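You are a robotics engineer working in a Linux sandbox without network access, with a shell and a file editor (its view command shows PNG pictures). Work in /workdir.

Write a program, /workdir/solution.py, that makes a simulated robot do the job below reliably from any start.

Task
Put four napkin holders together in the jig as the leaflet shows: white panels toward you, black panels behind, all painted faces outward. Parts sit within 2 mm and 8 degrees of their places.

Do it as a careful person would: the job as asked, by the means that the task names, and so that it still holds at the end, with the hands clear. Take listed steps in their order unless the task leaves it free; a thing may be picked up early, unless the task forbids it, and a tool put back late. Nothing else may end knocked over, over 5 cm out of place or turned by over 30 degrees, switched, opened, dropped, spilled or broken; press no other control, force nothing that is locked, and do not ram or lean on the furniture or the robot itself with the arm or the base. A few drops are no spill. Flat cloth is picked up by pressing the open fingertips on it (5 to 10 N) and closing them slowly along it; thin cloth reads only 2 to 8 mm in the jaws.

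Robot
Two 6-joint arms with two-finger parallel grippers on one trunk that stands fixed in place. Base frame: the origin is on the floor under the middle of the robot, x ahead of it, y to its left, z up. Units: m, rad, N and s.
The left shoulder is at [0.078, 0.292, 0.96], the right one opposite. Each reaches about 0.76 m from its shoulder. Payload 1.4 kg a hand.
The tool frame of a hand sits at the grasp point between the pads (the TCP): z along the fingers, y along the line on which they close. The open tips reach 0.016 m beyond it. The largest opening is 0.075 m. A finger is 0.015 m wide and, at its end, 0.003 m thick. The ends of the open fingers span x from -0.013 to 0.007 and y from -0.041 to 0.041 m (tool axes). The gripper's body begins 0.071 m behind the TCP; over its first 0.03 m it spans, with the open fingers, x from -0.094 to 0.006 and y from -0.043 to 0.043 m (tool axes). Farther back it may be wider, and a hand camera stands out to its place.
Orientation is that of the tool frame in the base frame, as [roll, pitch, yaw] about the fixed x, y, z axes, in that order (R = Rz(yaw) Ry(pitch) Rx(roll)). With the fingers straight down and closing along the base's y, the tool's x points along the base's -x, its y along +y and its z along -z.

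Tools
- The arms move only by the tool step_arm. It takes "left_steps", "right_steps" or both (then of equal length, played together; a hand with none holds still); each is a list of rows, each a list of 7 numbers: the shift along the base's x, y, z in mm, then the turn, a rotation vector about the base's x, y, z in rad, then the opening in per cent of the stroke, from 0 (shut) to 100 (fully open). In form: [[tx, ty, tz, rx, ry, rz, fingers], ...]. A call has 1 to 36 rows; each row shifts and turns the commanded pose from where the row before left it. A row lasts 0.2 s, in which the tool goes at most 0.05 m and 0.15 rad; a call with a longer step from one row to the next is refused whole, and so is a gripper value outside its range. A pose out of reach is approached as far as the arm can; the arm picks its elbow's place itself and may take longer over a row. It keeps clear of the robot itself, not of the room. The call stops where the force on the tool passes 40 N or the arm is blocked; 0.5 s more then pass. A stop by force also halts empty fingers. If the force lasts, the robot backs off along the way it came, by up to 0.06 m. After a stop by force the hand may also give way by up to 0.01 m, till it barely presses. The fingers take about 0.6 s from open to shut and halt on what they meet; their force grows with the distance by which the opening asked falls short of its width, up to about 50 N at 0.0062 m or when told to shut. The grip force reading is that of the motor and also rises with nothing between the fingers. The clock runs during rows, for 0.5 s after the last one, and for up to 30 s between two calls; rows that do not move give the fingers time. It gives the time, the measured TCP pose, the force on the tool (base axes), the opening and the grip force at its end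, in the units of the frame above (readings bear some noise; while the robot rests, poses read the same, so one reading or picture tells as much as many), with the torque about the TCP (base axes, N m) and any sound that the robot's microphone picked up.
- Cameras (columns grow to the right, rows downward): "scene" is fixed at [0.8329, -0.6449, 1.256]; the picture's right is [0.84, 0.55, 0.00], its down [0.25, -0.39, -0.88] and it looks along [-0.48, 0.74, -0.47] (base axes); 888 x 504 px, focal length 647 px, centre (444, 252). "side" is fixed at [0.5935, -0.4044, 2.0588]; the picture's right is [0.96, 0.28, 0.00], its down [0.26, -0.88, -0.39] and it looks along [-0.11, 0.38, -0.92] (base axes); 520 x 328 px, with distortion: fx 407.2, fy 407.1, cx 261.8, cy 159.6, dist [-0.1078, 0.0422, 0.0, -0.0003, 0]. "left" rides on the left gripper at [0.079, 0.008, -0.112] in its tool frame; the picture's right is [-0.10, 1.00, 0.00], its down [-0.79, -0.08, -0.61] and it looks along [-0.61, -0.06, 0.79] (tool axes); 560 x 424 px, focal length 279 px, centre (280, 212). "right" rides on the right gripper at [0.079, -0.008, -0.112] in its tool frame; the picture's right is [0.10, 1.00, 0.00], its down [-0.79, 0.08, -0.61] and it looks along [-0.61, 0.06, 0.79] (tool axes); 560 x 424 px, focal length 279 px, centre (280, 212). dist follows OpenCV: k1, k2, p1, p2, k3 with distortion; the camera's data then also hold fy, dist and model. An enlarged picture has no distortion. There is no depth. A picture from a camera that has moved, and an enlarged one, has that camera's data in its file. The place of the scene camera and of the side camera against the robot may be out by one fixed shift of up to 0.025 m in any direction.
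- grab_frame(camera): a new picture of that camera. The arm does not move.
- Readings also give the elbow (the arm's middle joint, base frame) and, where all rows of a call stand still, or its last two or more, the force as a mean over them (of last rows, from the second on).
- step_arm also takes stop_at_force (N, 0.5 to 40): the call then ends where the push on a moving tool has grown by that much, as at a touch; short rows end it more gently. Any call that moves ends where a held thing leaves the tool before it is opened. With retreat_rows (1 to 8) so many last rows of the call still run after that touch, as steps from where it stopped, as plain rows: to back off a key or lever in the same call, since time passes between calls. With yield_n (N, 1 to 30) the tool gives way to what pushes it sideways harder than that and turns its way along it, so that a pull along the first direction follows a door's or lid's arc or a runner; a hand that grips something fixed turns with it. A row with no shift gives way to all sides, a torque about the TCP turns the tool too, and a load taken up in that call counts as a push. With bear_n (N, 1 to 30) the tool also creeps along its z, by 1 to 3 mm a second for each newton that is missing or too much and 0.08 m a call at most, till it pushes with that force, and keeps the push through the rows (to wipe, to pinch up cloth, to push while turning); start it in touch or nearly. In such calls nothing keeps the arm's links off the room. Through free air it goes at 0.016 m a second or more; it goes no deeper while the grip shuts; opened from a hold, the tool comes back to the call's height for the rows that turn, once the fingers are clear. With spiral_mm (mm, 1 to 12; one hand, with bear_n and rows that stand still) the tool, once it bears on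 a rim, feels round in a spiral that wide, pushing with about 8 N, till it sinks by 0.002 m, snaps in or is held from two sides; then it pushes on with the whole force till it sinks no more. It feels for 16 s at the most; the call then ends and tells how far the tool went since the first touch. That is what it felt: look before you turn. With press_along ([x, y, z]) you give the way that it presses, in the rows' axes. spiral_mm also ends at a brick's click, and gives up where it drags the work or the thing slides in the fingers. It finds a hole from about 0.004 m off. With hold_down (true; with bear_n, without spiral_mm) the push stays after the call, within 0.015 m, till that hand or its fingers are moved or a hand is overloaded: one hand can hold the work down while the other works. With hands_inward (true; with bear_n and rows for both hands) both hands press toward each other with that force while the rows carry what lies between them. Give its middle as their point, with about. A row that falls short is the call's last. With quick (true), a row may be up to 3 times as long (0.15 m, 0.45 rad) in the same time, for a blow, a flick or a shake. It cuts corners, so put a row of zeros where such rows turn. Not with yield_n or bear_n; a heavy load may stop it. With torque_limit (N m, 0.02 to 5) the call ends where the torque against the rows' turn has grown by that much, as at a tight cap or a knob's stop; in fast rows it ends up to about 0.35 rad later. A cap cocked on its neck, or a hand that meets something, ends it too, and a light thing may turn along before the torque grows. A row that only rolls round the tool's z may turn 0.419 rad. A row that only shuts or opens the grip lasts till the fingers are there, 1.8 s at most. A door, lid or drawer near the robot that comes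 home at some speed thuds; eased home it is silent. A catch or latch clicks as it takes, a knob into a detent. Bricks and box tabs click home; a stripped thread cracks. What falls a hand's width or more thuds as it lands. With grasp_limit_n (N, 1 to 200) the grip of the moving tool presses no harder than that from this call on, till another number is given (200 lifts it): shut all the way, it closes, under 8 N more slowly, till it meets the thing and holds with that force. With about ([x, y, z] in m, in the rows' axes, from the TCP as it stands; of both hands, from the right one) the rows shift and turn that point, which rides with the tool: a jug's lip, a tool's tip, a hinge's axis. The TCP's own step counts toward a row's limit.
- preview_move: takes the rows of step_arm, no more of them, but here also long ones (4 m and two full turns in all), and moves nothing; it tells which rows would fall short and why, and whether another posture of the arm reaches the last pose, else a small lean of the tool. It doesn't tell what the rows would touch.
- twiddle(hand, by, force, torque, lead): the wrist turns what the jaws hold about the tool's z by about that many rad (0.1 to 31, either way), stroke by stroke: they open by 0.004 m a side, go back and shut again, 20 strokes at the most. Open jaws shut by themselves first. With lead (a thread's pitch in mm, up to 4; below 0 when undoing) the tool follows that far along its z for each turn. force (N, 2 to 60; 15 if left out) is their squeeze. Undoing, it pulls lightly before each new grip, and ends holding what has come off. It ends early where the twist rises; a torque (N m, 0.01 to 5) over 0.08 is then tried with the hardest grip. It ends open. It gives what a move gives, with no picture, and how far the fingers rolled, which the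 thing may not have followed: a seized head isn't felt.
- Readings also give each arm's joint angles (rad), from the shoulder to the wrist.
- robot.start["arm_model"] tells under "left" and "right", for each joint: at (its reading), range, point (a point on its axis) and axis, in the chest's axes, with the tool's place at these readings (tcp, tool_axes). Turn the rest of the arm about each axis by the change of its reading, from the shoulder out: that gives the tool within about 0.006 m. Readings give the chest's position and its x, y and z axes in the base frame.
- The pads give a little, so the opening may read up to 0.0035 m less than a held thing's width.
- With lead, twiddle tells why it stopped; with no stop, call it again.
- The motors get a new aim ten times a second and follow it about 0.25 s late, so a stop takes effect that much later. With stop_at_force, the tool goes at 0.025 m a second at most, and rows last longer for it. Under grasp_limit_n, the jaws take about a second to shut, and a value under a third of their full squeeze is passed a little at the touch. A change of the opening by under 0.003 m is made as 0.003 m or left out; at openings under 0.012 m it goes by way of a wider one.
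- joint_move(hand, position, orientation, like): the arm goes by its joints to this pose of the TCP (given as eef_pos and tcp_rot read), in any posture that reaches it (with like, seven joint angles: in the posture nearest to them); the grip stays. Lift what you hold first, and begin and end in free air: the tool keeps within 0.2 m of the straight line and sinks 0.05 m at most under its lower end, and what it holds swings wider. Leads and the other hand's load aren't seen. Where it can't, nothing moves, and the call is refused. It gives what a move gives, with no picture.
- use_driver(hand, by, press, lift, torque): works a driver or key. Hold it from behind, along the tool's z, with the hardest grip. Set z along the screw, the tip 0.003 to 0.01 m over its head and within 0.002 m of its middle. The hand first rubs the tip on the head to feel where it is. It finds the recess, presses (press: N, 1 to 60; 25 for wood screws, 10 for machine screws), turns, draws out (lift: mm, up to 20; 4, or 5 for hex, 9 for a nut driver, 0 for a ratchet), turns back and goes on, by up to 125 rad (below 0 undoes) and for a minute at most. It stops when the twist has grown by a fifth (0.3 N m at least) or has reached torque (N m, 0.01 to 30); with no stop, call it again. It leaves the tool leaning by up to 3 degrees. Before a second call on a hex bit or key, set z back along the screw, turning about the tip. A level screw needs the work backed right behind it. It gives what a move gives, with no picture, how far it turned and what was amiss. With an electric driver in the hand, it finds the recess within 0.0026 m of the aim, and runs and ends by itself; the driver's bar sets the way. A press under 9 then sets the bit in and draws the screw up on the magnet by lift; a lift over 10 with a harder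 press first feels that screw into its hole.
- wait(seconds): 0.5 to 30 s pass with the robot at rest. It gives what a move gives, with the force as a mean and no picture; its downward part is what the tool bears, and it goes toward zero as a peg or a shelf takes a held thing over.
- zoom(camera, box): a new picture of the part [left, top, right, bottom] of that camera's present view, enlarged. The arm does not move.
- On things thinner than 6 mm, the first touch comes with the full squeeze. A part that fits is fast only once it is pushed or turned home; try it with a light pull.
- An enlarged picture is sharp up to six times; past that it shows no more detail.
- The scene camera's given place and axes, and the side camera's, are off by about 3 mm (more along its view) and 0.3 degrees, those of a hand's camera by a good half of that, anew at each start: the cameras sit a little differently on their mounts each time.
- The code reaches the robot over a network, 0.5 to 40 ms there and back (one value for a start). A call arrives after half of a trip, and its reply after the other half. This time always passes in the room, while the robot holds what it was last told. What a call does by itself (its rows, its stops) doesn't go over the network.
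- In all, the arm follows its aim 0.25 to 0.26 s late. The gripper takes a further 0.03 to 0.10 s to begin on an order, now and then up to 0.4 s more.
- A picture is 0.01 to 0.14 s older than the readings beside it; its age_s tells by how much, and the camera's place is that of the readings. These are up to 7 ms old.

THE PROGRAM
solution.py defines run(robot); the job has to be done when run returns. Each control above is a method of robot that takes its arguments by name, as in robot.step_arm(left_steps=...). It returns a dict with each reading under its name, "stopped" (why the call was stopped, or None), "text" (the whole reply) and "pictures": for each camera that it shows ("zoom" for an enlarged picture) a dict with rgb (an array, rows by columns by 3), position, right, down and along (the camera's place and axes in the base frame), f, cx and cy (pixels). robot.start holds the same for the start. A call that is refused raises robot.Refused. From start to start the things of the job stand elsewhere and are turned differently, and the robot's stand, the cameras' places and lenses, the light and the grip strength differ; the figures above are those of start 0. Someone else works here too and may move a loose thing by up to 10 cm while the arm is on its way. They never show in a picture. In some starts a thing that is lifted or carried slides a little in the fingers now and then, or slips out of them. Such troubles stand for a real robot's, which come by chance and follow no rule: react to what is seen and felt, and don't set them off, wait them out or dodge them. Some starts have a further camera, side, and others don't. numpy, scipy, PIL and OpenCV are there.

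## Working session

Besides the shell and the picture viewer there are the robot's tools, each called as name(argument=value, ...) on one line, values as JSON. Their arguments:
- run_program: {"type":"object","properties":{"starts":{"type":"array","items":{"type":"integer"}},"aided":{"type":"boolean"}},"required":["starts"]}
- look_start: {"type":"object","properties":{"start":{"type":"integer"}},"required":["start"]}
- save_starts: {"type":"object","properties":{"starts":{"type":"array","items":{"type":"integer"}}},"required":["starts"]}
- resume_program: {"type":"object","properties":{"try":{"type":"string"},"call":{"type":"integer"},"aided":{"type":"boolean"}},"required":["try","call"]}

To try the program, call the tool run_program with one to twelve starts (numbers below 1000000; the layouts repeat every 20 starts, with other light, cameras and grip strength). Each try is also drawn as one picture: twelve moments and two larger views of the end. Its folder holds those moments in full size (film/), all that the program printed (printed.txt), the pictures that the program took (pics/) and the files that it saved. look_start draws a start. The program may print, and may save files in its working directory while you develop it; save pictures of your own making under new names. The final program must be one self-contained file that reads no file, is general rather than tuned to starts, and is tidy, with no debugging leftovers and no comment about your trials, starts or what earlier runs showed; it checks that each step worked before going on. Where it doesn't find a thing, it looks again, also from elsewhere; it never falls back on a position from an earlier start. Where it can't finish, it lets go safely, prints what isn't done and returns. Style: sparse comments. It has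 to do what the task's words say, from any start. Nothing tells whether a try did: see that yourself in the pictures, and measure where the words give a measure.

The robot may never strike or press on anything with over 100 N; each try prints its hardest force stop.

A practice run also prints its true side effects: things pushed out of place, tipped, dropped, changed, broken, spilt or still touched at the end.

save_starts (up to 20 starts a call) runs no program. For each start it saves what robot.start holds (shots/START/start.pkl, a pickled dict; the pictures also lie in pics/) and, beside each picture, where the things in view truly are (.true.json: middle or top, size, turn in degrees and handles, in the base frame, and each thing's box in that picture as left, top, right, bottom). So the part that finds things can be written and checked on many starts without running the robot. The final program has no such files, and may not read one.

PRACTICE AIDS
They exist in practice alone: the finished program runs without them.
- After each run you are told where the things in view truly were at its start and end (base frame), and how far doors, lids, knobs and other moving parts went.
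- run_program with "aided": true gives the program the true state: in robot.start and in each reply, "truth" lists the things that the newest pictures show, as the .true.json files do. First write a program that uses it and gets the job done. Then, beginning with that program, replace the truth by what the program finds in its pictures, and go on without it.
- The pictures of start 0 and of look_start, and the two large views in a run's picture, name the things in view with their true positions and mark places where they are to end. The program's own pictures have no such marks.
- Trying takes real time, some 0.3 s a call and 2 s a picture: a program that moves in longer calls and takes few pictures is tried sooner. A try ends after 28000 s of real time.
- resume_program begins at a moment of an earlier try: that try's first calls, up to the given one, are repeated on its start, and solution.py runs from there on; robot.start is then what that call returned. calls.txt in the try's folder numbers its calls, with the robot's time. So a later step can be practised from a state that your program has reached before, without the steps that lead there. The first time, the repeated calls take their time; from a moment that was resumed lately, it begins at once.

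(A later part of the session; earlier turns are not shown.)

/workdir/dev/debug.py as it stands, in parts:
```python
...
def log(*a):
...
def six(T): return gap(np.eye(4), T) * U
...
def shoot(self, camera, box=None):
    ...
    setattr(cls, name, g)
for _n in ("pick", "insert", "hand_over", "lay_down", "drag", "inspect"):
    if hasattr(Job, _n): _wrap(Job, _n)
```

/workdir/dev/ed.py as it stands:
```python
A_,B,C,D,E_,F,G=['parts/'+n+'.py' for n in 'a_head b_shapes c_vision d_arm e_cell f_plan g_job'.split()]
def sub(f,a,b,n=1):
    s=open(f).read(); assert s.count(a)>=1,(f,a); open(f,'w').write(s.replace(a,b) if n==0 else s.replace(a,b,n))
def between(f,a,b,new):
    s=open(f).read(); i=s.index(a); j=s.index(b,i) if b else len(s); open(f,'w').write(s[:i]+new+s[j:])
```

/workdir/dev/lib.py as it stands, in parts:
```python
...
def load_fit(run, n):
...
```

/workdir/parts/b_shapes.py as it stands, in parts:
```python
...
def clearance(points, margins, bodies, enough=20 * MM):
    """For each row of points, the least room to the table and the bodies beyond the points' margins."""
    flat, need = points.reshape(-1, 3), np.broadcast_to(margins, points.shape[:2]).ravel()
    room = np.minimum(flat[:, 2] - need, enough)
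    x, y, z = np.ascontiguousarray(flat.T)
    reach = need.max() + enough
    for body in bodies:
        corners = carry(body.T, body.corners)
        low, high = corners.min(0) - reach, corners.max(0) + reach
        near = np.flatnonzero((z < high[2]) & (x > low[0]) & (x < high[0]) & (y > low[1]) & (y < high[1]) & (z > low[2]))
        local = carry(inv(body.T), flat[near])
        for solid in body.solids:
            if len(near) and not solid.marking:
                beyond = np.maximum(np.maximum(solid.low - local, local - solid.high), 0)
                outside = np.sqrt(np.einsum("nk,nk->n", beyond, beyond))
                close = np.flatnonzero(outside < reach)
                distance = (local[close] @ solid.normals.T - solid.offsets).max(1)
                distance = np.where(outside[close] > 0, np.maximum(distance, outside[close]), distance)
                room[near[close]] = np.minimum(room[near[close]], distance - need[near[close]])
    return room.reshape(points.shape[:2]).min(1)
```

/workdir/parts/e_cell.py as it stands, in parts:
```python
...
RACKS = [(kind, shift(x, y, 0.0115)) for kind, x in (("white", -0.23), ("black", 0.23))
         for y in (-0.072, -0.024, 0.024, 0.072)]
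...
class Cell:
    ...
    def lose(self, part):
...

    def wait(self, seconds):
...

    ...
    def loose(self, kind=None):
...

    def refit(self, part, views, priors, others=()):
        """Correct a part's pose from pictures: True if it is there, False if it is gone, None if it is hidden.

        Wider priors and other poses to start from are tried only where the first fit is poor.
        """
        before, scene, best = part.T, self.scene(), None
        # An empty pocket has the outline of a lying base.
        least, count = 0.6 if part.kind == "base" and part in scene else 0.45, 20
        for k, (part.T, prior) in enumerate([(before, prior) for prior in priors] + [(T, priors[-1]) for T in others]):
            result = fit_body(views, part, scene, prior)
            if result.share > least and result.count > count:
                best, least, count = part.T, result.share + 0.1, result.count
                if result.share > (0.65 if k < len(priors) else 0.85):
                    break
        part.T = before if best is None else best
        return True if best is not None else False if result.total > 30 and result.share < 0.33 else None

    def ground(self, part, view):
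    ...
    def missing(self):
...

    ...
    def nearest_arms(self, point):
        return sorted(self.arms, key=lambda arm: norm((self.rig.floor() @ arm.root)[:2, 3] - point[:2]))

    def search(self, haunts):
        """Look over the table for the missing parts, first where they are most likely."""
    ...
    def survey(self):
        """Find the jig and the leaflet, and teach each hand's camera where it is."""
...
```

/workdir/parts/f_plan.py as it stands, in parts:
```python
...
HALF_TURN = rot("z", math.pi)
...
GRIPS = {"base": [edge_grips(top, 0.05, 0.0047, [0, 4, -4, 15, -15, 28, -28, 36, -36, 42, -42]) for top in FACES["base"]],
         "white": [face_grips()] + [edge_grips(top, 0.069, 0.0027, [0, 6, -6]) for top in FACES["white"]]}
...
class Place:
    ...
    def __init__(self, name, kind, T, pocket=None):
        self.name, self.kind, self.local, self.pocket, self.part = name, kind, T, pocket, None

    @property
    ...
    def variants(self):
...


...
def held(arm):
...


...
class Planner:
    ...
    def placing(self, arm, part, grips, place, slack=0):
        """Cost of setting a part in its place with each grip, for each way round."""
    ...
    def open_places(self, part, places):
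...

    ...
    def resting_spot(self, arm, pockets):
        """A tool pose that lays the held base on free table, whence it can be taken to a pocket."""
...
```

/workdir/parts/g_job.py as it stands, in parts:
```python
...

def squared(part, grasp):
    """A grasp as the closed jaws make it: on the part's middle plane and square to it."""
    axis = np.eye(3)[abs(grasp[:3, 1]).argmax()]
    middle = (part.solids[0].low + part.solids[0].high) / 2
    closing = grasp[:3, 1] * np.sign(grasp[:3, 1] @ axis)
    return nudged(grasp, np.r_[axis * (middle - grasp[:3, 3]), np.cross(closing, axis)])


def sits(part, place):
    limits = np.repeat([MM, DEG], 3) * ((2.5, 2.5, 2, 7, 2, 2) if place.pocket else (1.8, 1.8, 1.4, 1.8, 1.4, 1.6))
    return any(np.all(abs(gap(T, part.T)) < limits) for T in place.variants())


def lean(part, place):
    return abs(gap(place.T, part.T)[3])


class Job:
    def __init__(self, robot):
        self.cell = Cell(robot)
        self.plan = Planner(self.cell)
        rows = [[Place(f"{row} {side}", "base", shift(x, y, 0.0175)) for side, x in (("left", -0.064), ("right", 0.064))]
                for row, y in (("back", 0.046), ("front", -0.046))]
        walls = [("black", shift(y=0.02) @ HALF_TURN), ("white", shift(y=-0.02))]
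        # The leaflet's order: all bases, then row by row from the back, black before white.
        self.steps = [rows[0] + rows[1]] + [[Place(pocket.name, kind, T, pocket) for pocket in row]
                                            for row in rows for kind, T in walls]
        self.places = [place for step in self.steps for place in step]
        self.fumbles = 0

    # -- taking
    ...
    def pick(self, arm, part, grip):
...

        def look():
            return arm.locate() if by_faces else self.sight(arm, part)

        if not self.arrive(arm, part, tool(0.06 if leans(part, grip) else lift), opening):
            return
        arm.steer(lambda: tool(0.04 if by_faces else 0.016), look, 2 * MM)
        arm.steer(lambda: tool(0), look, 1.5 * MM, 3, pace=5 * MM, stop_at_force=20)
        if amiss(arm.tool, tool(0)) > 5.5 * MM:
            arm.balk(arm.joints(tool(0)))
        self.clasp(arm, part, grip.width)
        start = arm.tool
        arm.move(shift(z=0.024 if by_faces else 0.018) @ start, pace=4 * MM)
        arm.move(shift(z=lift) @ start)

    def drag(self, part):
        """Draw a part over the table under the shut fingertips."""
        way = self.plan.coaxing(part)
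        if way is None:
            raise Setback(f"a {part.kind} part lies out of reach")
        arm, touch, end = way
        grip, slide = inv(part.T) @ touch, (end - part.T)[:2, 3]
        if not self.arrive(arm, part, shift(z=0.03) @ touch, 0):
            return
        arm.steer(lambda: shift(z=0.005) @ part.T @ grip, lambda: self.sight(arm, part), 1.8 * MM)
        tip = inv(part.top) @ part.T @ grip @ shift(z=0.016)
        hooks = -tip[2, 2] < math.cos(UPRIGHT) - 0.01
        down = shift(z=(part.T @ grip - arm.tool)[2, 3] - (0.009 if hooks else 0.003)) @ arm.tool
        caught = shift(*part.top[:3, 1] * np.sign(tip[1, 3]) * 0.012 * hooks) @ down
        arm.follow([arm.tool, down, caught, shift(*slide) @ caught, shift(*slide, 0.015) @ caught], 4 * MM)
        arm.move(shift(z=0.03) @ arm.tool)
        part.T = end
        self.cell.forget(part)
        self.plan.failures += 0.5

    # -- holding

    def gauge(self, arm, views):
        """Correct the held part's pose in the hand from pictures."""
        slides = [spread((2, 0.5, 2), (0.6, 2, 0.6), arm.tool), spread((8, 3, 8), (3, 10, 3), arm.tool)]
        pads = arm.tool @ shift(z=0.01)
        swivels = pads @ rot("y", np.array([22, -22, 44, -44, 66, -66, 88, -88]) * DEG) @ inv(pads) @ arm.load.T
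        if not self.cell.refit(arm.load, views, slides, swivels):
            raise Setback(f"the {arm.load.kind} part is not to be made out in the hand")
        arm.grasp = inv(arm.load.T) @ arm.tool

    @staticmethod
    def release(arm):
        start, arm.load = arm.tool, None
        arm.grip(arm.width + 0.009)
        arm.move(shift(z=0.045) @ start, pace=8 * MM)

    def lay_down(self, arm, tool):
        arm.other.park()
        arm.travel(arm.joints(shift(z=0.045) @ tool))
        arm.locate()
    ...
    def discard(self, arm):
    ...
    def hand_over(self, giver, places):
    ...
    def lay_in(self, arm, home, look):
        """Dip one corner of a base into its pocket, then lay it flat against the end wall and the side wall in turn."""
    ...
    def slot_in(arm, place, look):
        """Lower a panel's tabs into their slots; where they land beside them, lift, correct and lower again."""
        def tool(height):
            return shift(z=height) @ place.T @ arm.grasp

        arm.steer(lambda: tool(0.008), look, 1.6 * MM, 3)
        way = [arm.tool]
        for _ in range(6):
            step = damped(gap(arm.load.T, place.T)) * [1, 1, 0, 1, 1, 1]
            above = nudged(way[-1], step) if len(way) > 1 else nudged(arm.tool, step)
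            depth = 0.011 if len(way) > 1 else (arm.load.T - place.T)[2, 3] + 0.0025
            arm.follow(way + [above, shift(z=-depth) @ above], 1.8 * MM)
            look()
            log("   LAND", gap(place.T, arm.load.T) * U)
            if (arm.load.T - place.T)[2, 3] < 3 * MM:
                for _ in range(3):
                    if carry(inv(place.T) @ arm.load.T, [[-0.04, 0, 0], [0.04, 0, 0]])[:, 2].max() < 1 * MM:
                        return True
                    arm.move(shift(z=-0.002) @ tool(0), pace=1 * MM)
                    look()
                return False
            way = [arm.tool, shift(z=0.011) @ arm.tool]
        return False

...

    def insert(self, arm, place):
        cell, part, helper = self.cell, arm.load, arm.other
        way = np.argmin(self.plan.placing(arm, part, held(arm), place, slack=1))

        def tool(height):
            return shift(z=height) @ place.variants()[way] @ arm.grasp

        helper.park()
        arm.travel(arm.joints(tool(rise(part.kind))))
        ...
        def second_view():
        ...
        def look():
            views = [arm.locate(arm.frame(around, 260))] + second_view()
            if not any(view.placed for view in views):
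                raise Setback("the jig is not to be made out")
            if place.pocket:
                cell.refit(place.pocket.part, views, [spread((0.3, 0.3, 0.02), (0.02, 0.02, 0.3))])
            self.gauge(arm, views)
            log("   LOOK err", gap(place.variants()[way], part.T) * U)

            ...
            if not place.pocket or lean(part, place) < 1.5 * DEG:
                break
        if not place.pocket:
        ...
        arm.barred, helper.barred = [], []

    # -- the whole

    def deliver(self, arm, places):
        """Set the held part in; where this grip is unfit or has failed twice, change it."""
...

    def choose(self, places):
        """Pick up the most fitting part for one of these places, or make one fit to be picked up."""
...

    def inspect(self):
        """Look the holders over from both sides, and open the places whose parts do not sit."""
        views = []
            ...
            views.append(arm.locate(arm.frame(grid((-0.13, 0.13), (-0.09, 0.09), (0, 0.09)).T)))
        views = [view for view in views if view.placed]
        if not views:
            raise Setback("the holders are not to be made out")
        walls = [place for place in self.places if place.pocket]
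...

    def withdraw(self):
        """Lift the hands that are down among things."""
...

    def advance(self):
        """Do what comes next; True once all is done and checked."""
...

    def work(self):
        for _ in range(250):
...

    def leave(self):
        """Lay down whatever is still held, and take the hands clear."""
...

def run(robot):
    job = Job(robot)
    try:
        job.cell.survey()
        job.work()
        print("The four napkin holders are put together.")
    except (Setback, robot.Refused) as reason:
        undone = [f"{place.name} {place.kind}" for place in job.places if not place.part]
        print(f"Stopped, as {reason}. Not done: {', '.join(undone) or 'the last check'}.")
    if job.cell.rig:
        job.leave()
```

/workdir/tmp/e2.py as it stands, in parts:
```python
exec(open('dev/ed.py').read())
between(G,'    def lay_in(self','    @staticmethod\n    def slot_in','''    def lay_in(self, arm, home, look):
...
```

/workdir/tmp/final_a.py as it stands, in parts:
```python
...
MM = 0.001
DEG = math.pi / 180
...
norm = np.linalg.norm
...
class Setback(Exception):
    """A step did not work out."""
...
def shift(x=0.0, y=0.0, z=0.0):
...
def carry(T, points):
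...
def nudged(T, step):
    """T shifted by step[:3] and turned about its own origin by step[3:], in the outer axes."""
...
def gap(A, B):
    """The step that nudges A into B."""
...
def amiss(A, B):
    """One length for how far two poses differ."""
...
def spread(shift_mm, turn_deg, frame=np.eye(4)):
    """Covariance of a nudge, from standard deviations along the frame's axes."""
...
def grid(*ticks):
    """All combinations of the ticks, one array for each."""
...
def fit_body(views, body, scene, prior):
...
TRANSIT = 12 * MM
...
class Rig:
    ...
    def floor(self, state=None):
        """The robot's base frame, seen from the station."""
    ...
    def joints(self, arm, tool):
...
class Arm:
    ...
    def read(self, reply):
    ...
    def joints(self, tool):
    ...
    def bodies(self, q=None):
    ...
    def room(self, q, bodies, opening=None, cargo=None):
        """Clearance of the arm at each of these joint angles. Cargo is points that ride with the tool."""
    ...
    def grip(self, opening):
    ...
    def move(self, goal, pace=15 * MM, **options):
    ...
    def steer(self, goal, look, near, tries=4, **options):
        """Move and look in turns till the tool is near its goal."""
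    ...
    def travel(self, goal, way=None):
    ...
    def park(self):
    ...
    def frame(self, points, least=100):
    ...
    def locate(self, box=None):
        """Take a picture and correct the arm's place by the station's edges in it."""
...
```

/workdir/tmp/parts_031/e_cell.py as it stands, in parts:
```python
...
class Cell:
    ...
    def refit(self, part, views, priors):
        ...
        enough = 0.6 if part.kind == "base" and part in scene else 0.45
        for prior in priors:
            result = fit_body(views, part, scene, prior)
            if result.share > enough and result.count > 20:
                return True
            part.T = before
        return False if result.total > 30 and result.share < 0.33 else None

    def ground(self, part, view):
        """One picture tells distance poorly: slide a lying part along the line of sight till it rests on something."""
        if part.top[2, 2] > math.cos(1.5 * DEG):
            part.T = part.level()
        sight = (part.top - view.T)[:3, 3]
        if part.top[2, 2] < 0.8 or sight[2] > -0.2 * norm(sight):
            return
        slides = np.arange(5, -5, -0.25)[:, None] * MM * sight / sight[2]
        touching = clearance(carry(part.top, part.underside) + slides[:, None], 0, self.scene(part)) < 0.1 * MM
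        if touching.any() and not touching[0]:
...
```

```bash
cd /workdir; for r in runs/02[3-9]* runs/03[0-2]*; do echo "$(basename $r): $(tail -2 $r/printed.txt | tr '\n' ' ' | cut -c1-330)"; done; cat dev/t_swivel.py dev/t_rum.py; sed -n 1,200p dev/mock.py
```

```text
023_start100: DONE cpu 111 setbacks: ['c245 the black part is not to be made out in the hand', 'c258 the black part is not to be made out in the hand', 'c274 the black part is not to be made out in the hand', 'c686 the black part is not to be made out in the hand', 'c701 the black part is not to be made out in the hand'] 
023_start101: DONE cpu 104 setbacks: [] 
023_start107: DONE cpu 112 setbacks: [] 
023_start109: DONE cpu 142 setbacks: ['c160 a base part is no longer where it was', 'c248 the black part is not to be made out in the hand', 'c260 the black part is not to be made out in the hand', 'c271 the black part is not to be made out in the hand', 'c387 the black part is not to be made out in the hand', 'c401 the black part is not to b
023_start112: DONE cpu 169 setbacks: ['c97 the base part does not go in', 'c148 a base part is no longer where it was', 'c209 a base part is no longer where it was', 'c461 the black part is not to be made out in the hand', 'c501 the black part is not to be made out in the hand', 'c516 the black part is not to be made out in the hand', 'c532 t
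023_start115: GAVE UP a black part is not to be found cpu 194 setbacks: ['c76 the base part does not go in', 'c404 the black part is not to be made out in the hand', 'c416 the black part is not to be made out in the hand', 'c428 the black part is not to be made out in the hand', 'c439 the black part is not to be made out in the hand', 'c453 t
024_start112: spiral False 20s 6 calls [ 0.15  0.63  2.93  1.79  0.79 -0.76] F [1.8, -1.1, 9.1] spiral False 20s 6 calls [ 0.27  0.3   3.08 -0.12  1.05 -0.47] F [0.0, -0.8, 9.2] 
025_start112: hover True 10s 10 calls [ 0.23  0.24  1.68  0.42 -0.2   0.18] F [1.4, -1.7, 6.4] hover False 10s 10 calls [ 0.29 -2.16  3.56 -1.07 -0.04  0.19] F [3.0, 1.3, 16.2] 
026_start112: hover True 9s 8 calls [ 0.52  0.32  0.35  0.03 -0.   -0.02] F [-1.3, 1.4, 3.8] hover True 8s 6 calls [ 0.12  0.53  0.55 -0.15 -0.39  0.19] F [0.0, -0.7, 8.2] 
027_start102: DONE cpu 180 setbacks: ['c110 a base part is no longer where it was', 'c184 a base part is no longer where it was', 'c226 a base part is no longer where it was', 'c259 a base part is no longer where it was', 'c618 the right arm was stopped on its way: stopped in row 4 (righ', 'c925 no free way for the left arm'] 
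027_start103: DONE cpu 126 setbacks: ['c73 a base part is not to be found'] 
027_start104: GAVE UP a black part lies out of reach cpu 80 setbacks: ['c94 a base part is no longer where it was', 'c315 a black part lies out of reach', 'c315 a black part lies out of reach', 'c315 a black part lies out of reach', 'c315 a black part lies out of reach', 'c315 a black part lies out of reach', 'c315 a black part lies out of re
027_start105: GAVE UP a base part is no longer where it was cpu 65 setbacks: ['c151 a base part is no longer where it was', 'c180 the left hand did not get the base part', 'c185 a base part is no longer where it was', 'c210 the left hand did not get the base part', 'c231 the left hand did not get the base part', 'c251 the left hand did not ge
027_start106: GAVE UP a black part lies out of reach cpu 78 setbacks: ['c311 a black part lies out of reach', 'c312 a black part lies out of reach', 'c312 a black part lies out of reach', 'c312 a black part lies out of reach', 'c312 a black part lies out of reach', 'c312 a black part lies out of reach', 'c312 a black part lies out of reach', 
027_start108: DONE cpu 117 setbacks: ['c242 a base part is no longer where it was'] 
028_start105: self every row is in reach other every row is in reach 
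029_start102: every row is in reach 0 want [ 0.5   1.16  0.23  1.48  0.51 -1.85] got [ 0.5   1.2   0.28  1.43  0.51 -1.86] [ 0.5   1.2   0.    0.52  1.19  2.08 -1.86] [ -1.61  -1.51 -34.91  -1.43   2.67   0.34] stopped in row 1 (right hand): the force on the tool passed its limit at 40 N (the readings are from after the stop); the commanded p
030_start102: 4 [-0.25  1.37  0.    0.57  0.7   0.89 -0.89] F [-37.4, 11.3, -0.4] elb [0.33, -0.3681, 1.0141] tool [ 435. -153.   19.] cam 0.84 [-9.72 -4.49 -1.35 -0.44  0.9   1.28] None wait [-0.25  1.37  0.    0.58  0.7   0.89 -0.89] F [4.6, -1.5, -1.1] elb [0.33, -0.3681, 1.0141] tool [ 430. -155.   14.] cam 0.86 [-16.31   0.58   1.38  -0.
031_start110: DONE cpu 110 setbacks: [] 
031_start111: GAVE UP a black part is not to be found cpu 361 setbacks: ['c359 a black part is no longer where it was', 'c413 a black part is not to be found', 'c461 a black part is not to be found', 'c512 a black part is not to be found', 'c558 a black part is not to be found', 'c605 a black part is not to be found', 'c659 a black part is no
031_start113: DONE cpu 104 setbacks: [] 
031_start116: DONE cpu 117 setbacks: [] 
031_start117: DONE cpu 131 setbacks: ['c664 the black part is not to be made out in the hand', 'c673 the black part is not to be made out in the hand', 'c681 the black part is not to be made out in the hand', 'c689 the black part is not to be made out in the hand', 'c697 the black part is not to be made out in the hand'] 
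031_start119: DONE cpu 155 setbacks: ['c128 the left hand did not get the base part', 'c137 the left arm is held back', 'c154 the left hand did not get the base part', 'c168 the left hand did not get the base part', 'c183 the left hand did not get the base part'] 
032_start111: 11 [183.6  75.8 123.7] [0.0, 0.1, -1.6] [-0.06, 0.01, 0.0] 0.0021 53.2 None [ WARN:0@349.952] global loadsave.cpp:1063 imwrite_ Unsupported depth image for selected encoder is fallbacked to CV_8U. 
exec(open('dev/lib.py').read())
run='runs/031_start117'; ims=[]
job=checkpoint(run+'/k0655.pkl'); cell=job.cell; arm=cell.arms[1]; grasp=arm.grasp
for n in (506,510,514,518,522):
    views,body,T,scene,prior,share,count=load_fit(run,n)
    tool=T@grasp; body.T=T
    class A: pass
    a=A(); a.tool=tool; a.load=body
    cell.scene=lambda *w:[b for b in scene if b is not body]
    t=time.time()
    try: job.gauge(a,views); print(n,six(a.grasp),time.time()-t)
    except Setback as e: print(n,e,time.time()-t)
    ims.append(wire(views[0],[body],cell.scene()+[body]))
cv2.imwrite('v/m.png',np.hstack([cv2.resize(i,None,fx=.6,fy=.6) for i in ims]))
exec(open('dev/lib.py').read())
def log(*a): print(*a)
HAUNTS=RACKS
def go(run,k,names,gone,around):
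    job=checkpoint(f'{run}/k{k:04d}.pkl'); cell=job.cell; prepare(cell,int(run.split('start')[1])); P=pics_by_call(run)
    renew(cell)
    for a in cell.arms: a.barred=[]; a.load=None; a.q=a.rest.copy()
    cell.parts.remove(gone(cell)); views=[]
    for n in names:
        arm=cell.arms['lr'.index(n[0])]; arm.other.q=arm.other.rest.copy()
        v=replay(cell,arm,P[n]); print(n,v.placed,six(v.T)[:3]); views.append(v)
    t=time.time(); before=list(cell.parts); cell.rummage(views,np.array(around),HAUNTS); new=[p for p in cell.parts if p not in before]
    print('%.1fs'%(time.time()-t),[(p.kind,six(p.T)) for p in new])
    return np.hstack([wire(v,new,cell.scene()) for v in views])
if __name__=='__main__':
    a=go('runs/031_start111',346,['r365','r367','r370','r373'],lambda c:max(c.loose('black'),key=lambda p:p.T[1,3]),[.23,.07,0])
    b=go('runs/023_start115',453,['r469','l475','r481','l486'],lambda c:[p for p in c.parts if not p.racked and not p.seat][0],[0,-.1,0])
    cv2.imwrite('v/m.png',cv2.resize(np.vstack([a,b]),None,fx=.75,fy=.75))
"""Kinematic dry run of the whole job from true layouts."""
exec(open('dev/lib.py').read())
import traceback, collections
V=os.environ.get('V')
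def log(*a):
    if V and a[0] in('CHOOSE','HOLD','SETBACK'): print('   ',*a)
    if a[0]=='SETBACK': EV.append('!'+str(a[1])[:40])
class Robot:
    class Refused(Exception): pass
    def wait(s,seconds): return s.step_arm()
    def __init__(s,start):
        s.start=Fake(start).start; s.hold={}; s.t=0
        s.T={h:pose(s.start[h+'_eef_pos'],Rotation.from_euler('xyz',s.start[h+'_tcp_rot']).as_rotvec()) for h in('left','right')}; s.o={'left':.075,'right':.075}
    def step_arm(s,**k):
        for h in s.T:
            for r in k.get(h+'_steps',[]):
                assert norm(r[:3])<=50 and norm(r[3:6])<=.15,r
                s.T[h]=nudged(s.T[h],np.r_[np.array(r[:3])*MM,r[3:6]]); s.o[h]=r[6]*.00075; s.t+=.2
        s.t+=.5; out={'stopped':None}
        for h in s.T: out.update({h+'_eef_pos':s.T[h][:3,3],h+'_tcp_rot':Rotation.from_matrix(s.T[h][:3,:3]).as_euler('xyz'),h+'_opening':max(s.o[h],s.hold.get(h,0))})
        return out
class Dummy: placed=True
Arm.locate=lambda s,b=None:Dummy(); Arm.shoot=lambda s,b=None:Dummy()
def refit(self,part,views,priors,others=()):
    if part not in [a.load for a in self.arms]:
        for p in JOB.places:
            if p.kind==part.kind and not p.part:
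                for T in p.variants():
                    if amiss(T,part.T)<.008: part.T=T
    return True
Cell.refit=refit; Cell.ground=lambda *a:None; Cell.forget=lambda *a:None
_clasp=Job.clasp
def clasp(self,arm,part,width): self.cell.robot.hold[arm.side]=width-.001; _clasp(self,arm,part,width)
Job.clasp=clasp
def wrap(n,f):
    def g(self,*a):
        if len(EV)>90: raise RuntimeError('loop')
        if V and n=='drag': print('   drag',six(a[0].T).round())
        EV.append(n[0]+(a[0].side[0].upper() if hasattr(a[0],'side') else '')); 
        for arm in self.cell.arms:
            if not arm.load: self.cell.robot.hold[arm.side]=0
        return f(self,*a)
    setattr(Job,n,g)
for n in('pick','insert','hand_over','lay_down','drag'): wrap(n,getattr(Job,n))
def setup(start,seed):
    global JOB,EV,random
    random=np.random.default_rng(seed); EV=[]
    w=pickle.load(open(f'tmp/lay_{start}.pkl','rb'))
    JOB=job=Job(Robot(start)); cell=job.cell; cell.rig=Rig(w['station'],False)
    for arm in cell.arms: cell.rig.state[arm.block][:9]=random.normal(size=9)*np.r_[.8,.6,.6,2.8,1.6,2.2,.3,.3,.3]*DEG+np.r_[[0]*6,.2,.5,.6]*DEG
    if seed>=20: cell.rig.state[:2]=random.normal(size=2)*.007
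    cell.leaflet=Body(leaflet_solids(),w['leaflet']); cell.parts+=[Part('base',T) for T in w['bases']]
    return job
if __name__=='__main__':
  for a in sys.argv[1:]:
    job=setup(int(a)%20,int(a)); t=time.time(); r='ok'
    try: job.work()
    except Setback as e: r='GAVE UP'
    except Exception: traceback.print_exc(); r='CRASH'
    print(a,r,'%.0fs sim %.0f'%(time.time()-t,job.cell.robot.t),' '.join(EV).replace('iL','iL|').replace('iR','iR|').replace('| ','|')[:330],flush=True)
```

```bash
cd /workdir; cp -r parts tmp/parts_034; python3 - <<'E'
exec(open('dev/ed.py').read())
sub(E_,'''        for k, (part.T, prior) in enumerate([(before, prior) for prior in priors] + [(T, priors[-1]) for T in others]):
            result = fit_body(views, part, scene, prior)
            if result.share > least and result.count > count:
                best, least, count = part.T, result.share + 0.1, result.count
                if result.share > (0.65 if k < len(priors) else 0.85):
                    break
        part.T = before if best is None else best
        return True if best is not None else False if result.total > 30 and result.share < 0.33 else None
''','''        for prior in priors:
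            part.T = before
            result = fit_body(views, part, scene, prior)
            if result.share > least and result.count > count:
                best, least, count = part.T, result.share + 0.1, result.count
                if result.share > 0.65:
                    break
        for part.T in others if best is None else ():
            other = fit_body(views, part, scene, priors[-1])
            if other.share > 0.6 and other.count > count:
                best, count = part.T, other.count
                if other.share > 0.85:
                    break
        part.T = before if best is None else best
        return True if best is not None else False if result.total > 30 and result.share < 0.33 else None
''')
sub(E_,"Wider priors and other poses to start from are tried only where the first fit is poor.","Wider priors are tried only where the first fit is poor, and other poses to start from where all fail.")
E
python3 dev/t_swivel.py; cat > dev/t_verify.py <<'E'
exec(open('dev/lib.py').read())
import re,collections
stats=collections.Counter()
for run in sys.argv[1:]:
    L=open(run+'/log.txt').read().split('\n'); ns=[]; last=None; first=False
    for l in L:
        if ' INSERT ' in l: first=True
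        m=re.search(r' fit (white|black) \[.*\] .* o(\d+) o(\d+)$',l)
        if m:
            last=int(m.group(2))
            if first: ns.append(('L',last)); first=False
        if 'FINAL' in l and last: ns.append(('F',last)); last=None
    for tag,n in ns:
        views,body,T,scene,prior,share,count=load_fit(run,n); out=[]
        for p in scene:
            if getattr(p,'seat',None) and p.kind!='base':
                T=p.T; t=time.time(); r=fit_body(views,p,scene if body in scene else scene+[body],spread(0.5,(3,.5,.5))); d=gap(p.seat.T,p.T)*U
                sib=abs(p.T[0,3]-body.T[0,3])<.02 and abs(p.T[1,3]-body.T[1,3])<.045
                out.append('%s%.2f/%d(%.1f)'%('*' if sib else '',r.share,r.total,d[3])); p.T=T
                stats[(bool(sib),'gone' if r.total>30 and r.share<.33 else 'seen' if r.share>.45 and r.count>20 else 'hid')]+=1
        print(run[5:],tag,n,' '.join(out))
print(stats)
E
OMP_NUM_THREADS=1 python3 dev/t_verify.py runs/034_start113 runs/031_start113 runs/034_start107 2>&1 | cut -c1-170
```

```text
506 [-43.43   1.39  61.73 143.77  -0.36 108.02] 0.47125720977783203
510 [-43.29   1.47  62.23 143.69  -0.48 107.96] 0.4475078582763672
514 [ -42.14    1.21   61.26 -143.98    0.35 -107.77] 0.4292876720428467
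518 [-42.28   0.01  60.11 143.63  -0.2  108.11] 1.2315714359283447
522 [ -43.24    1.62   61.56 -143.76    0.63 -108.23] 1.0686492919921875
034_start113 L 369 
034_start113 F 391 
034_start113 L 409 0.98/110(-0.5)
034_start113 F 437 1.00/71(-0.5)
034_start113 F 443 1.00/71(-0.5)
034_start113 L 458 0.92/63(0.2) *1.00/252(-0.7)
034_start113 F 480 0.87/45(0.1) *0.89/267(-0.1)
034_start113 L 493 0.00/0(-0.1) *0.99/295(0.3) 1.00/23(0.0)
034_start113 F 521 0.00/0(-0.1) *0.98/322(-0.1) 1.00/28(0.3)
034_start113 F 527 0.00/0(-0.1) *0.98/320(-0.1) 1.00/28(-0.1)
034_start113 L 546 0.99/190(0.3) 0.99/73(0.0) 1.00/61(0.3) 0.90/59(0.2)
034_start113 F 586 0.97/246(0.3) 0.99/78(-0.0) 1.00/87(-0.1) 0.99/84(-0.0)
034_start113 L 607 1.00/50(-0.5) 0.96/170(0.1) 0.00/0(-0.2) 1.00/48(0.0) 1.00/12(0.5)
034_start113 F 635 1.00/52(-0.2) 0.98/253(0.0) 0.00/0(-0.2) 0.93/87(0.3) 0.97/40(0.3)
034_start113 L 648 0.78/41(1.2) 0.97/65(0.2) 0.97/32(-0.8) *0.87/199(-0.3) 0.89/37(0.4) 0.00/0(-0.5)
034_start113 F 676 0.75/89(-0.1) 1.00/67(-0.0) 0.97/32(-0.4) *0.87/237(-2.9) 0.93/43(0.5) 1.00/15(1.1)
034_start113 F 681 0.78/110(0.2) 1.00/68(0.2) 0.97/32(-0.0) *1.00/250(-4.6) 0.91/44(-0.3) 1.00/21(0.0)
034_start113 F 689 0.37/89(-8.8) 1.00/66(0.2) 0.97/32(-0.0) *0.30/160(7.8) 0.93/43(-0.2) 0.94/18(1.2)
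034_start113 L 701 0.78/32(-6.9) 0.00/0(-0.7) 0.93/28(-0.0) *0.98/249(-0.1) 0.02/49(-0.4) 0.00/0(0.7) 1.00/25(1.0)
034_start113 F 741 0.88/56(-9.3) 0.00/0(-0.7) 1.00/59(-0.3) *0.99/264(-0.1) 0.04/52(-0.5) 1.00/26(1.0) 1.00/52(0.1)
034_start113 L 779 0.78/217(-0.6) 0.97/37(-1.5) 0.89/61(1.2) 0.99/82(0.0) 0.67/64(0.8) *0.84/199(4.5)
031_start113 L 167 
031_start113 F 189 
031_start113 L 209 1.00/53(-0.1)
031_start113 F 231 1.00/60(0.2)
031_start113 L 243 0.97/80(-1.3) *0.97/240(-0.1)
031_start113 F 271 0.98/58(-0.3) *0.97/253(-4.7)
031_start113 L 284 0.00/0(-0.9) *0.92/205(0.0) 0.00/0(0.0)
031_start113 F 324 0.00/0(-0.9) *1.00/269(0.1) 0.00/0(0.0)
031_start113 L 344 0.99/186(-0.7) 0.76/75(-0.2) 0.93/43(0.4) 1.00/40(-4.6)
031_start113 F 396 0.95/258(-0.6) 0.90/71(0.7) 0.98/60(0.1) 0.82/84(-4.6)
031_start113 L 417 0.98/51(-0.4) 1.00/214(0.2) 0.00/0(-0.4) 1.00/10(-0.1) 0.95/62(-4.3)
031_start113 F 445 1.00/55(-0.5) 0.97/246(0.3) 0.00/0(-0.4) 0.98/81(0.1) 0.97/67(-4.4)
031_start113 L 459 1.00/72(-0.9) 1.00/26(-0.4) 0.93/44(-0.1) *0.84/172(-0.6) 0.00/0(0.1) 1.00/31(-4.0)
031_start113 F 487 1.00/104(-0.5) 0.94/64(-0.4) 0.93/44(0.1) *0.91/217(-0.2) 1.00/20(-0.1) 0.00/0(0.0)
031_start113 L 499 0.00/0(-0.9) 0.00/0(0.2) 1.00/17(-0.0) *1.00/226(0.5) 0.00/0(-0.4) 0.89/18(-0.9) 0.00/0(0.0)
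031_start113 F 539 0.00/0(-0.9) 0.00/0(0.2) 0.93/41(0.0) *0.99/270(-0.1) 0.00/0(-0.4) 0.88/26(-0.9) 1.00/9(-0.1)
034_start107 L 359 
034_start107 F 411 
034_start107 L 809 0.89/46(-0.0)
034_start107 F 897 0.84/31(-0.5)
034_start107 L 913 *0.99/259(-0.4) 0.91/64(-2.0)
034_start107 F 941 *0.92/265(0.2) 0.90/69(-1.9)
034_start107 L 957 0.70/46(0.4) 0.88/42(-1.1) *0.96/271(-2.1)
034_start107 F 1093 0.79/39(-0.4) 0.93/29(-0.6) *0.87/287(-0.1)
034_start107 F 1099 0.78/40(0.2) 0.78/27(-1.1) *0.90/290(0.0)
034_start107 L 1114 0.99/210(0.2) 1.00/87(0.0) 1.00/49(-0.6) 1.00/26(0.8)
034_start107 F 1160 0.97/230(0.2) 1.00/67(0.1) 0.00/0(-1.2) 1.00/34(0.3)
034_start107 F 1165 0.98/224(0.1) 0.99/68(0.6) 1.00/10(-0.9) 1.00/34(0.4)
034_start107 L 1180 0.79/28(-0.0) 0.77/355(0.1) 0.70/119(-1.0) 1.00/40(-0.2) 1.00/89(-0.4)
034_start107 F 1262 1.00/34(0.1) 0.80/371(0.1) 0.71/128(-0.8) 1.00/43(-0.2) 0.98/63(-0.2)
034_start107 F 1268 1.00/36(0.2) 0.79/373(0.2) 0.70/135(-0.8) 1.00/44(-0.0) 0.98/60(-0.1)
034_start107 F 1274 1.00/37(0.1) 0.79/370(0.2) 0.73/146(-0.8) 1.00/47(-0.2) 1.00/63(-0.2)
034_start107 L 1287 0.94/16(-0.2) 0.00/0(-0.1) 1.00/63(0.0) *0.84/194(-0.5) 0.00/0(-1.2) 0.00/0(-1.3)
034_start107 F 1327 0.00/0(0.1) 0.75/16(-0.2) 0.71/66(-0.1) *0.96/245(0.1) 0.00/0(-1.2) 0.00/0(-1.3)
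034_start107 F 1333 0.00/0(0.1) 0.75/16(-0.2) 0.68/65(0.0) *0.96/242(0.0) 0.00/0(-1.2) 0.00/0(-1.3)
034_start107 L 1348 0.00/0(0.1) 0.87/135(0.0) 0.75/151(0.0) *0.67/169(-0.6) 0.86/56(-1.6) 0.00/0(-1.2) 0.71/42(2.6)
034_start107 F 1496 0.90/10(0.0) 0.82/101(1.9) 0.78/166(0.2) *0.75/170(-0.2) 0.00/0(-1.2) 0.00/0(-1.2) 0.00/0(-1.3)
Counter({(False, 'seen'): 128, (False, 'hid'): 53, (True, 'seen'): 29, (False, 'gone'): 2, (True, 'gone'): 1})
```

```bash
cd /workdir; python3 - <<'E'
exec(open('dev/ed.py').read())
sub(G,'''((2.5, 2.5, 2, 7, 2, 2) if''','''((2.5, 2.5, 2, 12, 2, 2) if''')
sub(G,'''def lean(part, place):
    return abs(gap(place.T, part.T)[3])
''','''def lean(place):
    return abs(gap(place.T, place.part.T)[3])
''')
sub(G,'''        self.places = [place for step in self.steps for place in step]
''','''        self.places = [place for step in self.steps for place in step]
        self.walls = [place for place in self.places if place.pocket]
''')
sub(G,'''        walls = [("black", shift(y=0.02) @ HALF_TURN), ("white", shift(y=-0.02))]''','''        slots = [("black", shift(y=0.02) @ HALF_TURN), ("white", shift(y=-0.02))]''')
sub(G,"for row in rows for kind, T in walls]","for row in rows for kind, T in slots]")
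sub(G,'''            if (arm.load.T - place.T)[2, 3] < 3 * MM:
''','''            if (arm.load.T - place.T)[2, 3] > 7.5 * MM:
                return False
            if (arm.load.T - place.T)[2, 3] < 3 * MM:
''')
between(G,'''    @staticmethod
    def right(arm, place, grip):''','''    def insert(self, arm, place):''','')
between(G,'''        def look():
            views = [arm.locate(arm.frame(around, 260))] + second_view()''','''    # -- the whole''','''        def look():
            views = [arm.locate(arm.frame(around, 260))] + second_view()
            if not any(view.placed for view in views):
                raise Setback("the jig is not to be made out")
            if place.pocket:
                cell.refit(place.pocket.part, views, [spread((0.3, 0.3, 0.02), (0.02, 0.02, 0.3))])
            self.gauge(arm, views)
            log("   LOOK err", gap(place.variants()[way], part.T) * U)
            return views

        for _ in range(3 if place.pocket else 4):
            self.verify(look())
            if not np.isfinite(self.plan.placing(arm, part, held(arm), place, slack=1.5)[way, 0]):
                raise Setback(f"the {part.kind} part lies badly in the hand")
            arm.steer(lambda: tool(0.014), look, 4 * MM)
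            if self.slot_in(arm, place, look) if place.pocket else self.lay_in(arm, place.variants()[way], look):
                break
            arm.move(shift(z=0.016) @ arm.tool, pace=5 * MM)
        else:
            raise Setback(f"the {part.kind} part does not go in")
        self.release(arm)
        cell.wait(1.5)
        views = [arm.locate(arm.frame(around, 260))] + second_view()
        if not cell.refit(part, views, [UPRIGHT_DOUBT if place.pocket else spread(1, 1.5), spread(5, 6)]):
            cell.lose(part)
        log("   FINAL err", gap(place.variants()[way], part.T) * U)
        if not sits(part, place):
            raise Setback(f"the {part.kind} part does not sit")
        if not place.pocket:
            part.T = part.T @ HALF_TURN if way else part.T
            part.T = nudged(place.T, gap(place.T, part.T) * [1, 1, 0, 0, 0, 1])
        place.part, part.seat, self.plan.failures = part, place, 0
        arm.barred, helper.barred = [], []
        self.verify(views, place)
        self.steady(place)

    # -- keeping the panels up

    def verify(self, views, *known):
        """Check on the panels that stand; open the place of one that the pictures show to have left it."""
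        views = [view for view in views if view.placed]
        for place in self.walls[::-1]:
            part = place.part
            if part and views and place not in known:
                seen = self.cell.refit(part, views, [UPRIGHT_DOUBT])
                log("   VERIFY", place.kind, place.name, seen, gap(place.T, part.T) * U)
                if seen is False or not sits(part, place):
                    place.part = part.seat = None
                    self.cell.lose(part)

    def right(self, place):
        """The slots leave a panel room to lean; taking hold of it from above sets it upright."""
        place.rightings += 1
        arm, tool = self.plan.righting(place)
        raised = shift(z=0.045) @ tool
        if arm.room(arm.joints(np.array([tool, raised])), arm.other.bodies()).min() < TRANSIT:
            arm.other.park()
        arm.grip(0.021)
        arm.travel(arm.joints(raised))
        arm.steer(lambda: raised, arm.locate, 2 * MM)
        arm.steer(lambda: shift(z=0.002) @ tool, arm.locate, 1.5 * MM, 2, pace=6 * MM, stop_at_force=20)
        arm.grip(0)
        arm.width, place.part.T = 0.003, place.T
        arm.move(shift(z=-0.002) @ arm.tool)
        self.release(arm)
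        self.cell.wait(1.5)
        self.verify([arm.locate(arm.frame(carry(place.T, grid((-0.06, 0.06), (-0.045, 0.045), (0, 0.04)).T), 260))])

    def steady(self, touched=None):
        """Set upright the panels that lean, the worst first; True if there was none."""
        for count in itertools.count():
            leaning = [place for place in self.walls if place.part and place.rightings < 12
                       and lean(place) > (1.5 if place is touched else 2.5) * DEG]
            if not leaning:
                return count == 0
            touched = max(leaning, key=lean)
            self.right(touched)

''')
between(G,'''    def deliver(self, arm, places):''','''    def choose(self, places):''','''    def deliver(self, arm):
        """Set the held part in; where this grip is unfit or has failed twice, change it."""
        part, plan = arm.load, self.plan
        places = plan.open_places(part, self.due(part.kind))
        if not places or self.fumbles >= 5:
            return self.discard(arm)
        if arm.width > 0.01:
            with contextlib.suppress(Setback):
                self.gauge(arm, [arm.shoot(arm.frame(carry(part.T, part.corners)))])
        costs = [plan.placing(arm, part, held(arm), place, slack=1).min() for place in places]
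        log("HOLD", arm.side, six(arm.grasp), np.array(costs))
        if np.isfinite(costs).any() and self.fumbles != 2:
            return self.insert(arm, places[np.argmin(costs)])
        if part.kind == "base" and arm.grasp[2, 2] < 0:
            return self.lay_down(arm, plan.resting_spot(arm, [pocket for pocket in self.steps[0] if not pocket.part]))
        return self.hand_over(arm, places)

''')
between(G,'''        views = [view for view in views if view.placed]
        if not views:
            raise Setback("the holders are not to be made out")''','''    def withdraw(self):''','''        if not any(view.placed for view in views):
            raise Setback("the holders are not to be made out")
        self.verify(views)
        return self.steady()

''')
sub(G,'''"""Look the holders over from both sides, and open the places whose parts do not sit."""''','''"""Look the holders over from both sides; True if nothing has to be put right."""''')
between(G,'''    def advance(self):''','''    def work(self):''','''    def due(self, kind=None):
        """The open places of the first step that is not held up by a stray part of another kind."""
        steps = [[place for place in step if not place.part and kind in (None, place.kind)] for step in self.steps]
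        for places in filter(None, steps):
            strays = [part for part in self.cell.loose() if part.kind != places[0].kind]
            if not places[0].pocket or not any(self.plan.covers(part, place) for part in strays for place in places):
                return places
        return next(filter(None, steps), [])

    def recover(self):
        """Find the missing parts. A panel that turns out to stand in its place stays there."""
        places = [place for place in self.places if not place.part]
        self.cell.search(RACKS + [(place.kind, place.T) for place in places])
        for place in places:
            for part in self.cell.loose(place.kind):
                if place.pocket and sits(part, place):
                    place.part, part.seat = part, place

    def advance(self):
        """Do what comes next; True once all is done and checked."""
        holder = next((arm for arm in self.cell.arms if arm.load), None)
        if self.cell.missing():
            self.recover()
        elif holder:
            self.deliver(holder)
        elif self.due():
            self.choose(self.due())
        else:
            return self.inspect()
        return False

''')
between(G,'''def run(robot):''','''    if job.cell.rig:
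        job.leave()''','''def run(robot):
    job = Job(robot)
    try:
        job.cell.survey()
        job.work()
        print("The four napkin holders are put together.")
    except Exception as reason:
        undone = [f"{place.name} {place.kind}" for place in job.places if not place.part]
        print(f"Stopped: {reason}. Not done: {', '.join(undone) or 'the last check'}.")
''')
sub(G,'''def squared(part, grasp):''','''UPRIGHT_DOUBT = spread(0.5, (3, 0.5, 0.5))


def squared(part, grasp):''')
sub(F,'''        self.name, self.kind, self.local, self.pocket, self.part = name, kind, T, pocket, None
''','''        self.name, self.kind, self.local, self.pocket = name, kind, T, pocket
        self.part, self.rightings = None, 0
''')
sub(F,'''    @staticmethod
    def covers(part, place):''','''    def righting(self, place):
        """The arm and the tool pose for taking hold of a panel in its place, near where a hand is now."""
        options = []
        for arm in self.cell.arms:
            grips = GRIPS[place.kind][0]
            cost = grips.cost + self.placing(arm, place.part, grips, place, slack=1)[0]
            for k in np.flatnonzero(np.isfinite(cost)):
                tool = place.T @ grips.poses[k]
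                options.append((cost[k] + 30 * amiss(arm.tool, shift(z=0.045) @ tool), arm, tool))
        if not options:
            raise Setback(f"the {place.name} {place.kind} panel leans out of reach")
        return min(options, key=lambda option: option[0])[1:]

    @staticmethod
    def covers(part, place):''')
sub(E_,'''        return sorted(self.arms, key=lambda arm: norm((self.rig.floor() @ arm.root)[:2, 3] - point[:2]))''',
'''        return sorted(self.arms, key=lambda arm: norm((self.rig.floor() @ arm.root)[:2, 3] - point[:2]) + bool(arm.load))''')
E
sed -i 's/"drag", "inspect")/"drag", "inspect", "right")/' dev/debug.py; cat dev/ed.py; cat dev/main_t.py; sed -n '/def insert/,/# -- keeping/p' parts/g_job.py
```

```text
A_,B,C,D,E_,F,G=['parts/'+n+'.py' for n in 'a_head b_shapes c_vision d_arm e_cell f_plan g_job'.split()]
def sub(f,a,b,n=1):
    s=open(f).read(); assert s.count(a)>=1,(f,a); open(f,'w').write(s.replace(a,b) if n==0 else s.replace(a,b,n))
def between(f,a,b,new):
    s=open(f).read(); i=s.index(a); j=s.index(b,i) if b else len(s); open(f,'w').write(s[:i]+new+s[j:])
def run(robot):
    DUMP["fits"]=DUMPALL; ROBOT[0]=robot
    t=time.process_time()
    job=restore(STATE) if STATE else Job(robot); cell=job.cell
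    try:
        if not STATE: cell.survey()
        job.work()
        print("DONE")
    except Setback as e: print("GAVE UP",e)
    except Exception: traceback.print_exc()
    if cell.rig: job.leave()
    print("cpu %.0f"%(time.process_time()-t), "setbacks:", SETBACKS)
DUMPALL=True
    def insert(self, arm, place):
        cell, part, helper = self.cell, arm.load, arm.other
        way = np.argmin(self.plan.placing(arm, part, held(arm), place, slack=1))

        def tool(height):
            return shift(z=height) @ place.variants()[way] @ arm.grasp

        helper.park()
        arm.travel(arm.joints(tool(rise(part.kind))))
        arm.locate()
        around = carry(place.T, grid((-0.06, 0.06), (-0.03, 0.03), (-0.005, 0.02)).T)
        if place.pocket:
            arm.move(tool(0.03))
            helper.face(carry(place.T, grid((-0.04, 0, 0.04), 0, 0.004).T), span=(0.16, 0.24),
                        facing=np.array([0, -0.82, 0.57]), bodies=arm.bodies(arm.joints(tool(0))))

        def second_view():
            return [helper.locate(helper.frame(np.vstack([around, carry(part.T, part.corners)])))] if place.pocket else []

        def look():
            views = [arm.locate(arm.frame(around, 260))] + second_view()
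            if not any(view.placed for view in views):
                raise Setback("the jig is not to be made out")
            if place.pocket:
                cell.refit(place.pocket.part, views, [spread((0.3, 0.3, 0.02), (0.02, 0.02, 0.3))])
            self.gauge(arm, views)
            log("   LOOK err", gap(place.variants()[way], part.T) * U)
            return views

        for _ in range(3 if place.pocket else 4):
            self.verify(look())
            if not np.isfinite(self.plan.placing(arm, part, held(arm), place, slack=1.5)[way, 0]):
                raise Setback(f"the {part.kind} part lies badly in the hand")
            arm.steer(lambda: tool(0.014), look, 4 * MM)
            if self.slot_in(arm, place, look) if place.pocket else self.lay_in(arm, place.variants()[way], look):
                break
            arm.move(shift(z=0.016) @ arm.tool, pace=5 * MM)
        else:
            raise Setback(f"the {part.kind} part does not go in")
        self.release(arm)
        cell.wait(1.5)
        views = [arm.locate(arm.frame(around, 260))] + second_view()
        if not cell.refit(part, views, [UPRIGHT_DOUBT if place.pocket else spread(1, 1.5), spread(5, 6)]):
            cell.lose(part)
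        log("   FINAL err", gap(place.variants()[way], part.T) * U)
        if not sits(part, place):
            raise Setback(f"the {part.kind} part does not sit")
        if not place.pocket:
            part.T = part.T @ HALF_TURN if way else part.T
            part.T = nudged(place.T, gap(place.T, part.T) * [1, 1, 0, 0, 0, 1])
        place.part, part.seat, self.plan.failures = part, place, 0
        arm.barred, helper.barred = [], []
        self.verify(views, place)
        self.steady(place)

    # -- keeping the panels up
```

```bash
cd /workdir; python3 - <<'E'
exec(open('dev/ed.py').read())
sub(B,"reach = need.max() + enough","reach = np.max(margins) + enough")
E
cat > dev/mockall.sh <<'E'
#!/bin/bash
# dev/mockall.sh first last
cd /workdir; m=$(( ($1+$2)/2 ))
(OMP_NUM_THREADS=1 python3 dev/mock.py $(seq $1 $m) > tmp/m1.txt 2>&1 & OMP_NUM_THREADS=1 python3 dev/mock.py $(seq $((m+1)) $2) > tmp/m2.txt 2>&1; wait)
cat tmp/m1.txt tmp/m2.txt | grep -E "^[0-9]+ |Error" | cut -c1-${3:-220}
E
chmod +x dev/mockall.sh; OMP_NUM_THREADS=1 python3 dev/mock.py 0 2>&1 | tail -5 && LEANP=.03 dev/mockall.sh 0 19
```

```text
0 ok 16s sim 943 pL iL|pL iL|pL iL|pR lR pL iL|pL hL hR iL|pL hL hR iL|pL iL|pL iL|pL hL hR iL|pR hR iL|pL iL|pL iL|
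0 ok 16s sim 985 pL iL|pL iL|pL iL|pR lR pL iL|pL hL hR iL|pL hL hR iL|pL iL|pL iL|pL hL hR iL|r pR hR iL|pL iL|r pL iL|r
1 ok 19s sim 952 pR iR|pR iR|pR iR|d pL lL pR iR|pR iR|pR hR hL iR|pR iR|pR iR|pR iR|r pR iR|r pR iR|r pR iR|r r
2 ok 21s sim 1121 pL iL|pR iR|pL iL|d d pR lR pL iL|pL hL hR iL|pL hL hR iL|pL iL|pL iL|pL hL hR iL|pR hR iL|r r pL iL|r r r pL iL|r r
3 ok 22s sim 971 pR iR|pL iL|pR iR|pL iL|pL hL hR iL|pL hL hR iL|pL iL|pL iL|pL hL hR iL|pR hR iL|r pL iL|pL iL|
4 ok 22s sim 952 pL iL|pL iL|pL iL|pR lR pL iL|pL hL hR iL|pL hL hR iL|pL iL|pL iL|pL hL hR iL|pR hR iL|pL iL|pL iL|
5 ok 24s sim 972 pL iL|pL iL|pR iR|pL lL pL iL|pL hL hR iL|pL hL hR iL|pL iL|pL iL|pL hL hR iL|r pR hR iL|pL iL|r pL iL|
6 ok 19s sim 1038 pL iL|pR iR|pL iL|pR lR pL iL|pL hL hR iL|pL hL hR iL|pL iL|pL iL|pL hL hR iL|pR hR iL|r r pL iL|r pL iL|r
7 ok 20s sim 937 pR iR|pL lL pR iR|pR lR pR iR|d pL lL pR iR|pR iR|pR iR|r pR iR|pR iR|pR iR|pR iR|pR iR|r r pR iR|r r r
8 ok 22s sim 1070 pL iL|pL iL|pL iL|d pR lR pL iL|pL hL hR iL|pL hL hR iL|pL iL|pL iL|pL hL hR iL|pR hR iL|r pL iL|r pL iL|r r
9 ok 33s sim 1037 pL iL|d pR iR|pL iL|pR lR pL iL|pL hL hR iL|pL hL hR iL|pL iL|pL iL|pL hL hR iL|pR hR iL|pL iL|pL iL|r r r r r
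10 ok 21s sim 1007 pL iL|pL iL|pR iR|pR lR pL iL|pL hL hR iL|pL hL hR iL|pL iL|pL iL|r r pL hL hR iL|pR hR iL|pL iL|pL iL|r r r
11 ok 27s sim 1178 pR iR|pL iL|d pL iL|d pR lR pL iL|pL hL hR iL|pL hL hR iL|pL iL|pL iL|pL hL hR iL|pR hR iL|pL iL|r pL iL|r r r r r r r r
12 ok 22s sim 969 pL iL|pR iR|pL iL|d pR lR pL iL|pL hL hR iL|pL hL hR iL|pL iL|pL iL|pL hL hR iL|pR hR iL|pL iL|pL iL|
13 ok 15s sim 957 pL iL|pL iL|pL iL|pR lR pL iL|pL hL hR iL|pL hL hR iL|pL iL|pL iL|pL hL hR iL|pL hL hR iL|pL iL|pL iL|
14 ok 17s sim 967 pL iL|pL iL|pL iL|d pR lR pL iL|pL hL hR iL|pL hL hR iL|pL iL|pL iL|pL hL hR iL|pR hR iL|pL iL|pL iL|
15 ok 23s sim 975 pL iL|pL iL|pR iR|d pR lR pL iL|pL hL hR iL|pL hL hR iL|pL iL|pL iL|pL hL hR iL|pR hR iL|pL iL|pL iL|r
16 ok 14s sim 929 pL iL|pL iL|pL iL|pL iL|pL hL hR iL|pL hL hR iL|r pL iL|pL iL|pL hL hR iL|pR hR iL|pL iL|pL iL|r
17 ok 19s sim 1076 pL iL|pL iL|pR lR pL iL|pR lR pL iL|pL hL hR iL|pL hL hR iL|pL iL|pL iL|r pL hL hR iL|pL hL hR iL|pL iL|r r r pL iL|
18 ok 16s sim 762 pR iR|pR iR|pR iR|d pL lL pR iR|pR iR|pR iR|pR iR|pR iR|pR iR|pR iR|pR iR|pR iR|r
19 ok 24s sim 1084 pL iL|pR iR|pL iL|d d d pR lR pL iL|pL hL hR iL|pL hL hR iL|pL iL|pL iL|pL hL hR iL|pR hR iL|pL iL|pL iL|r
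```

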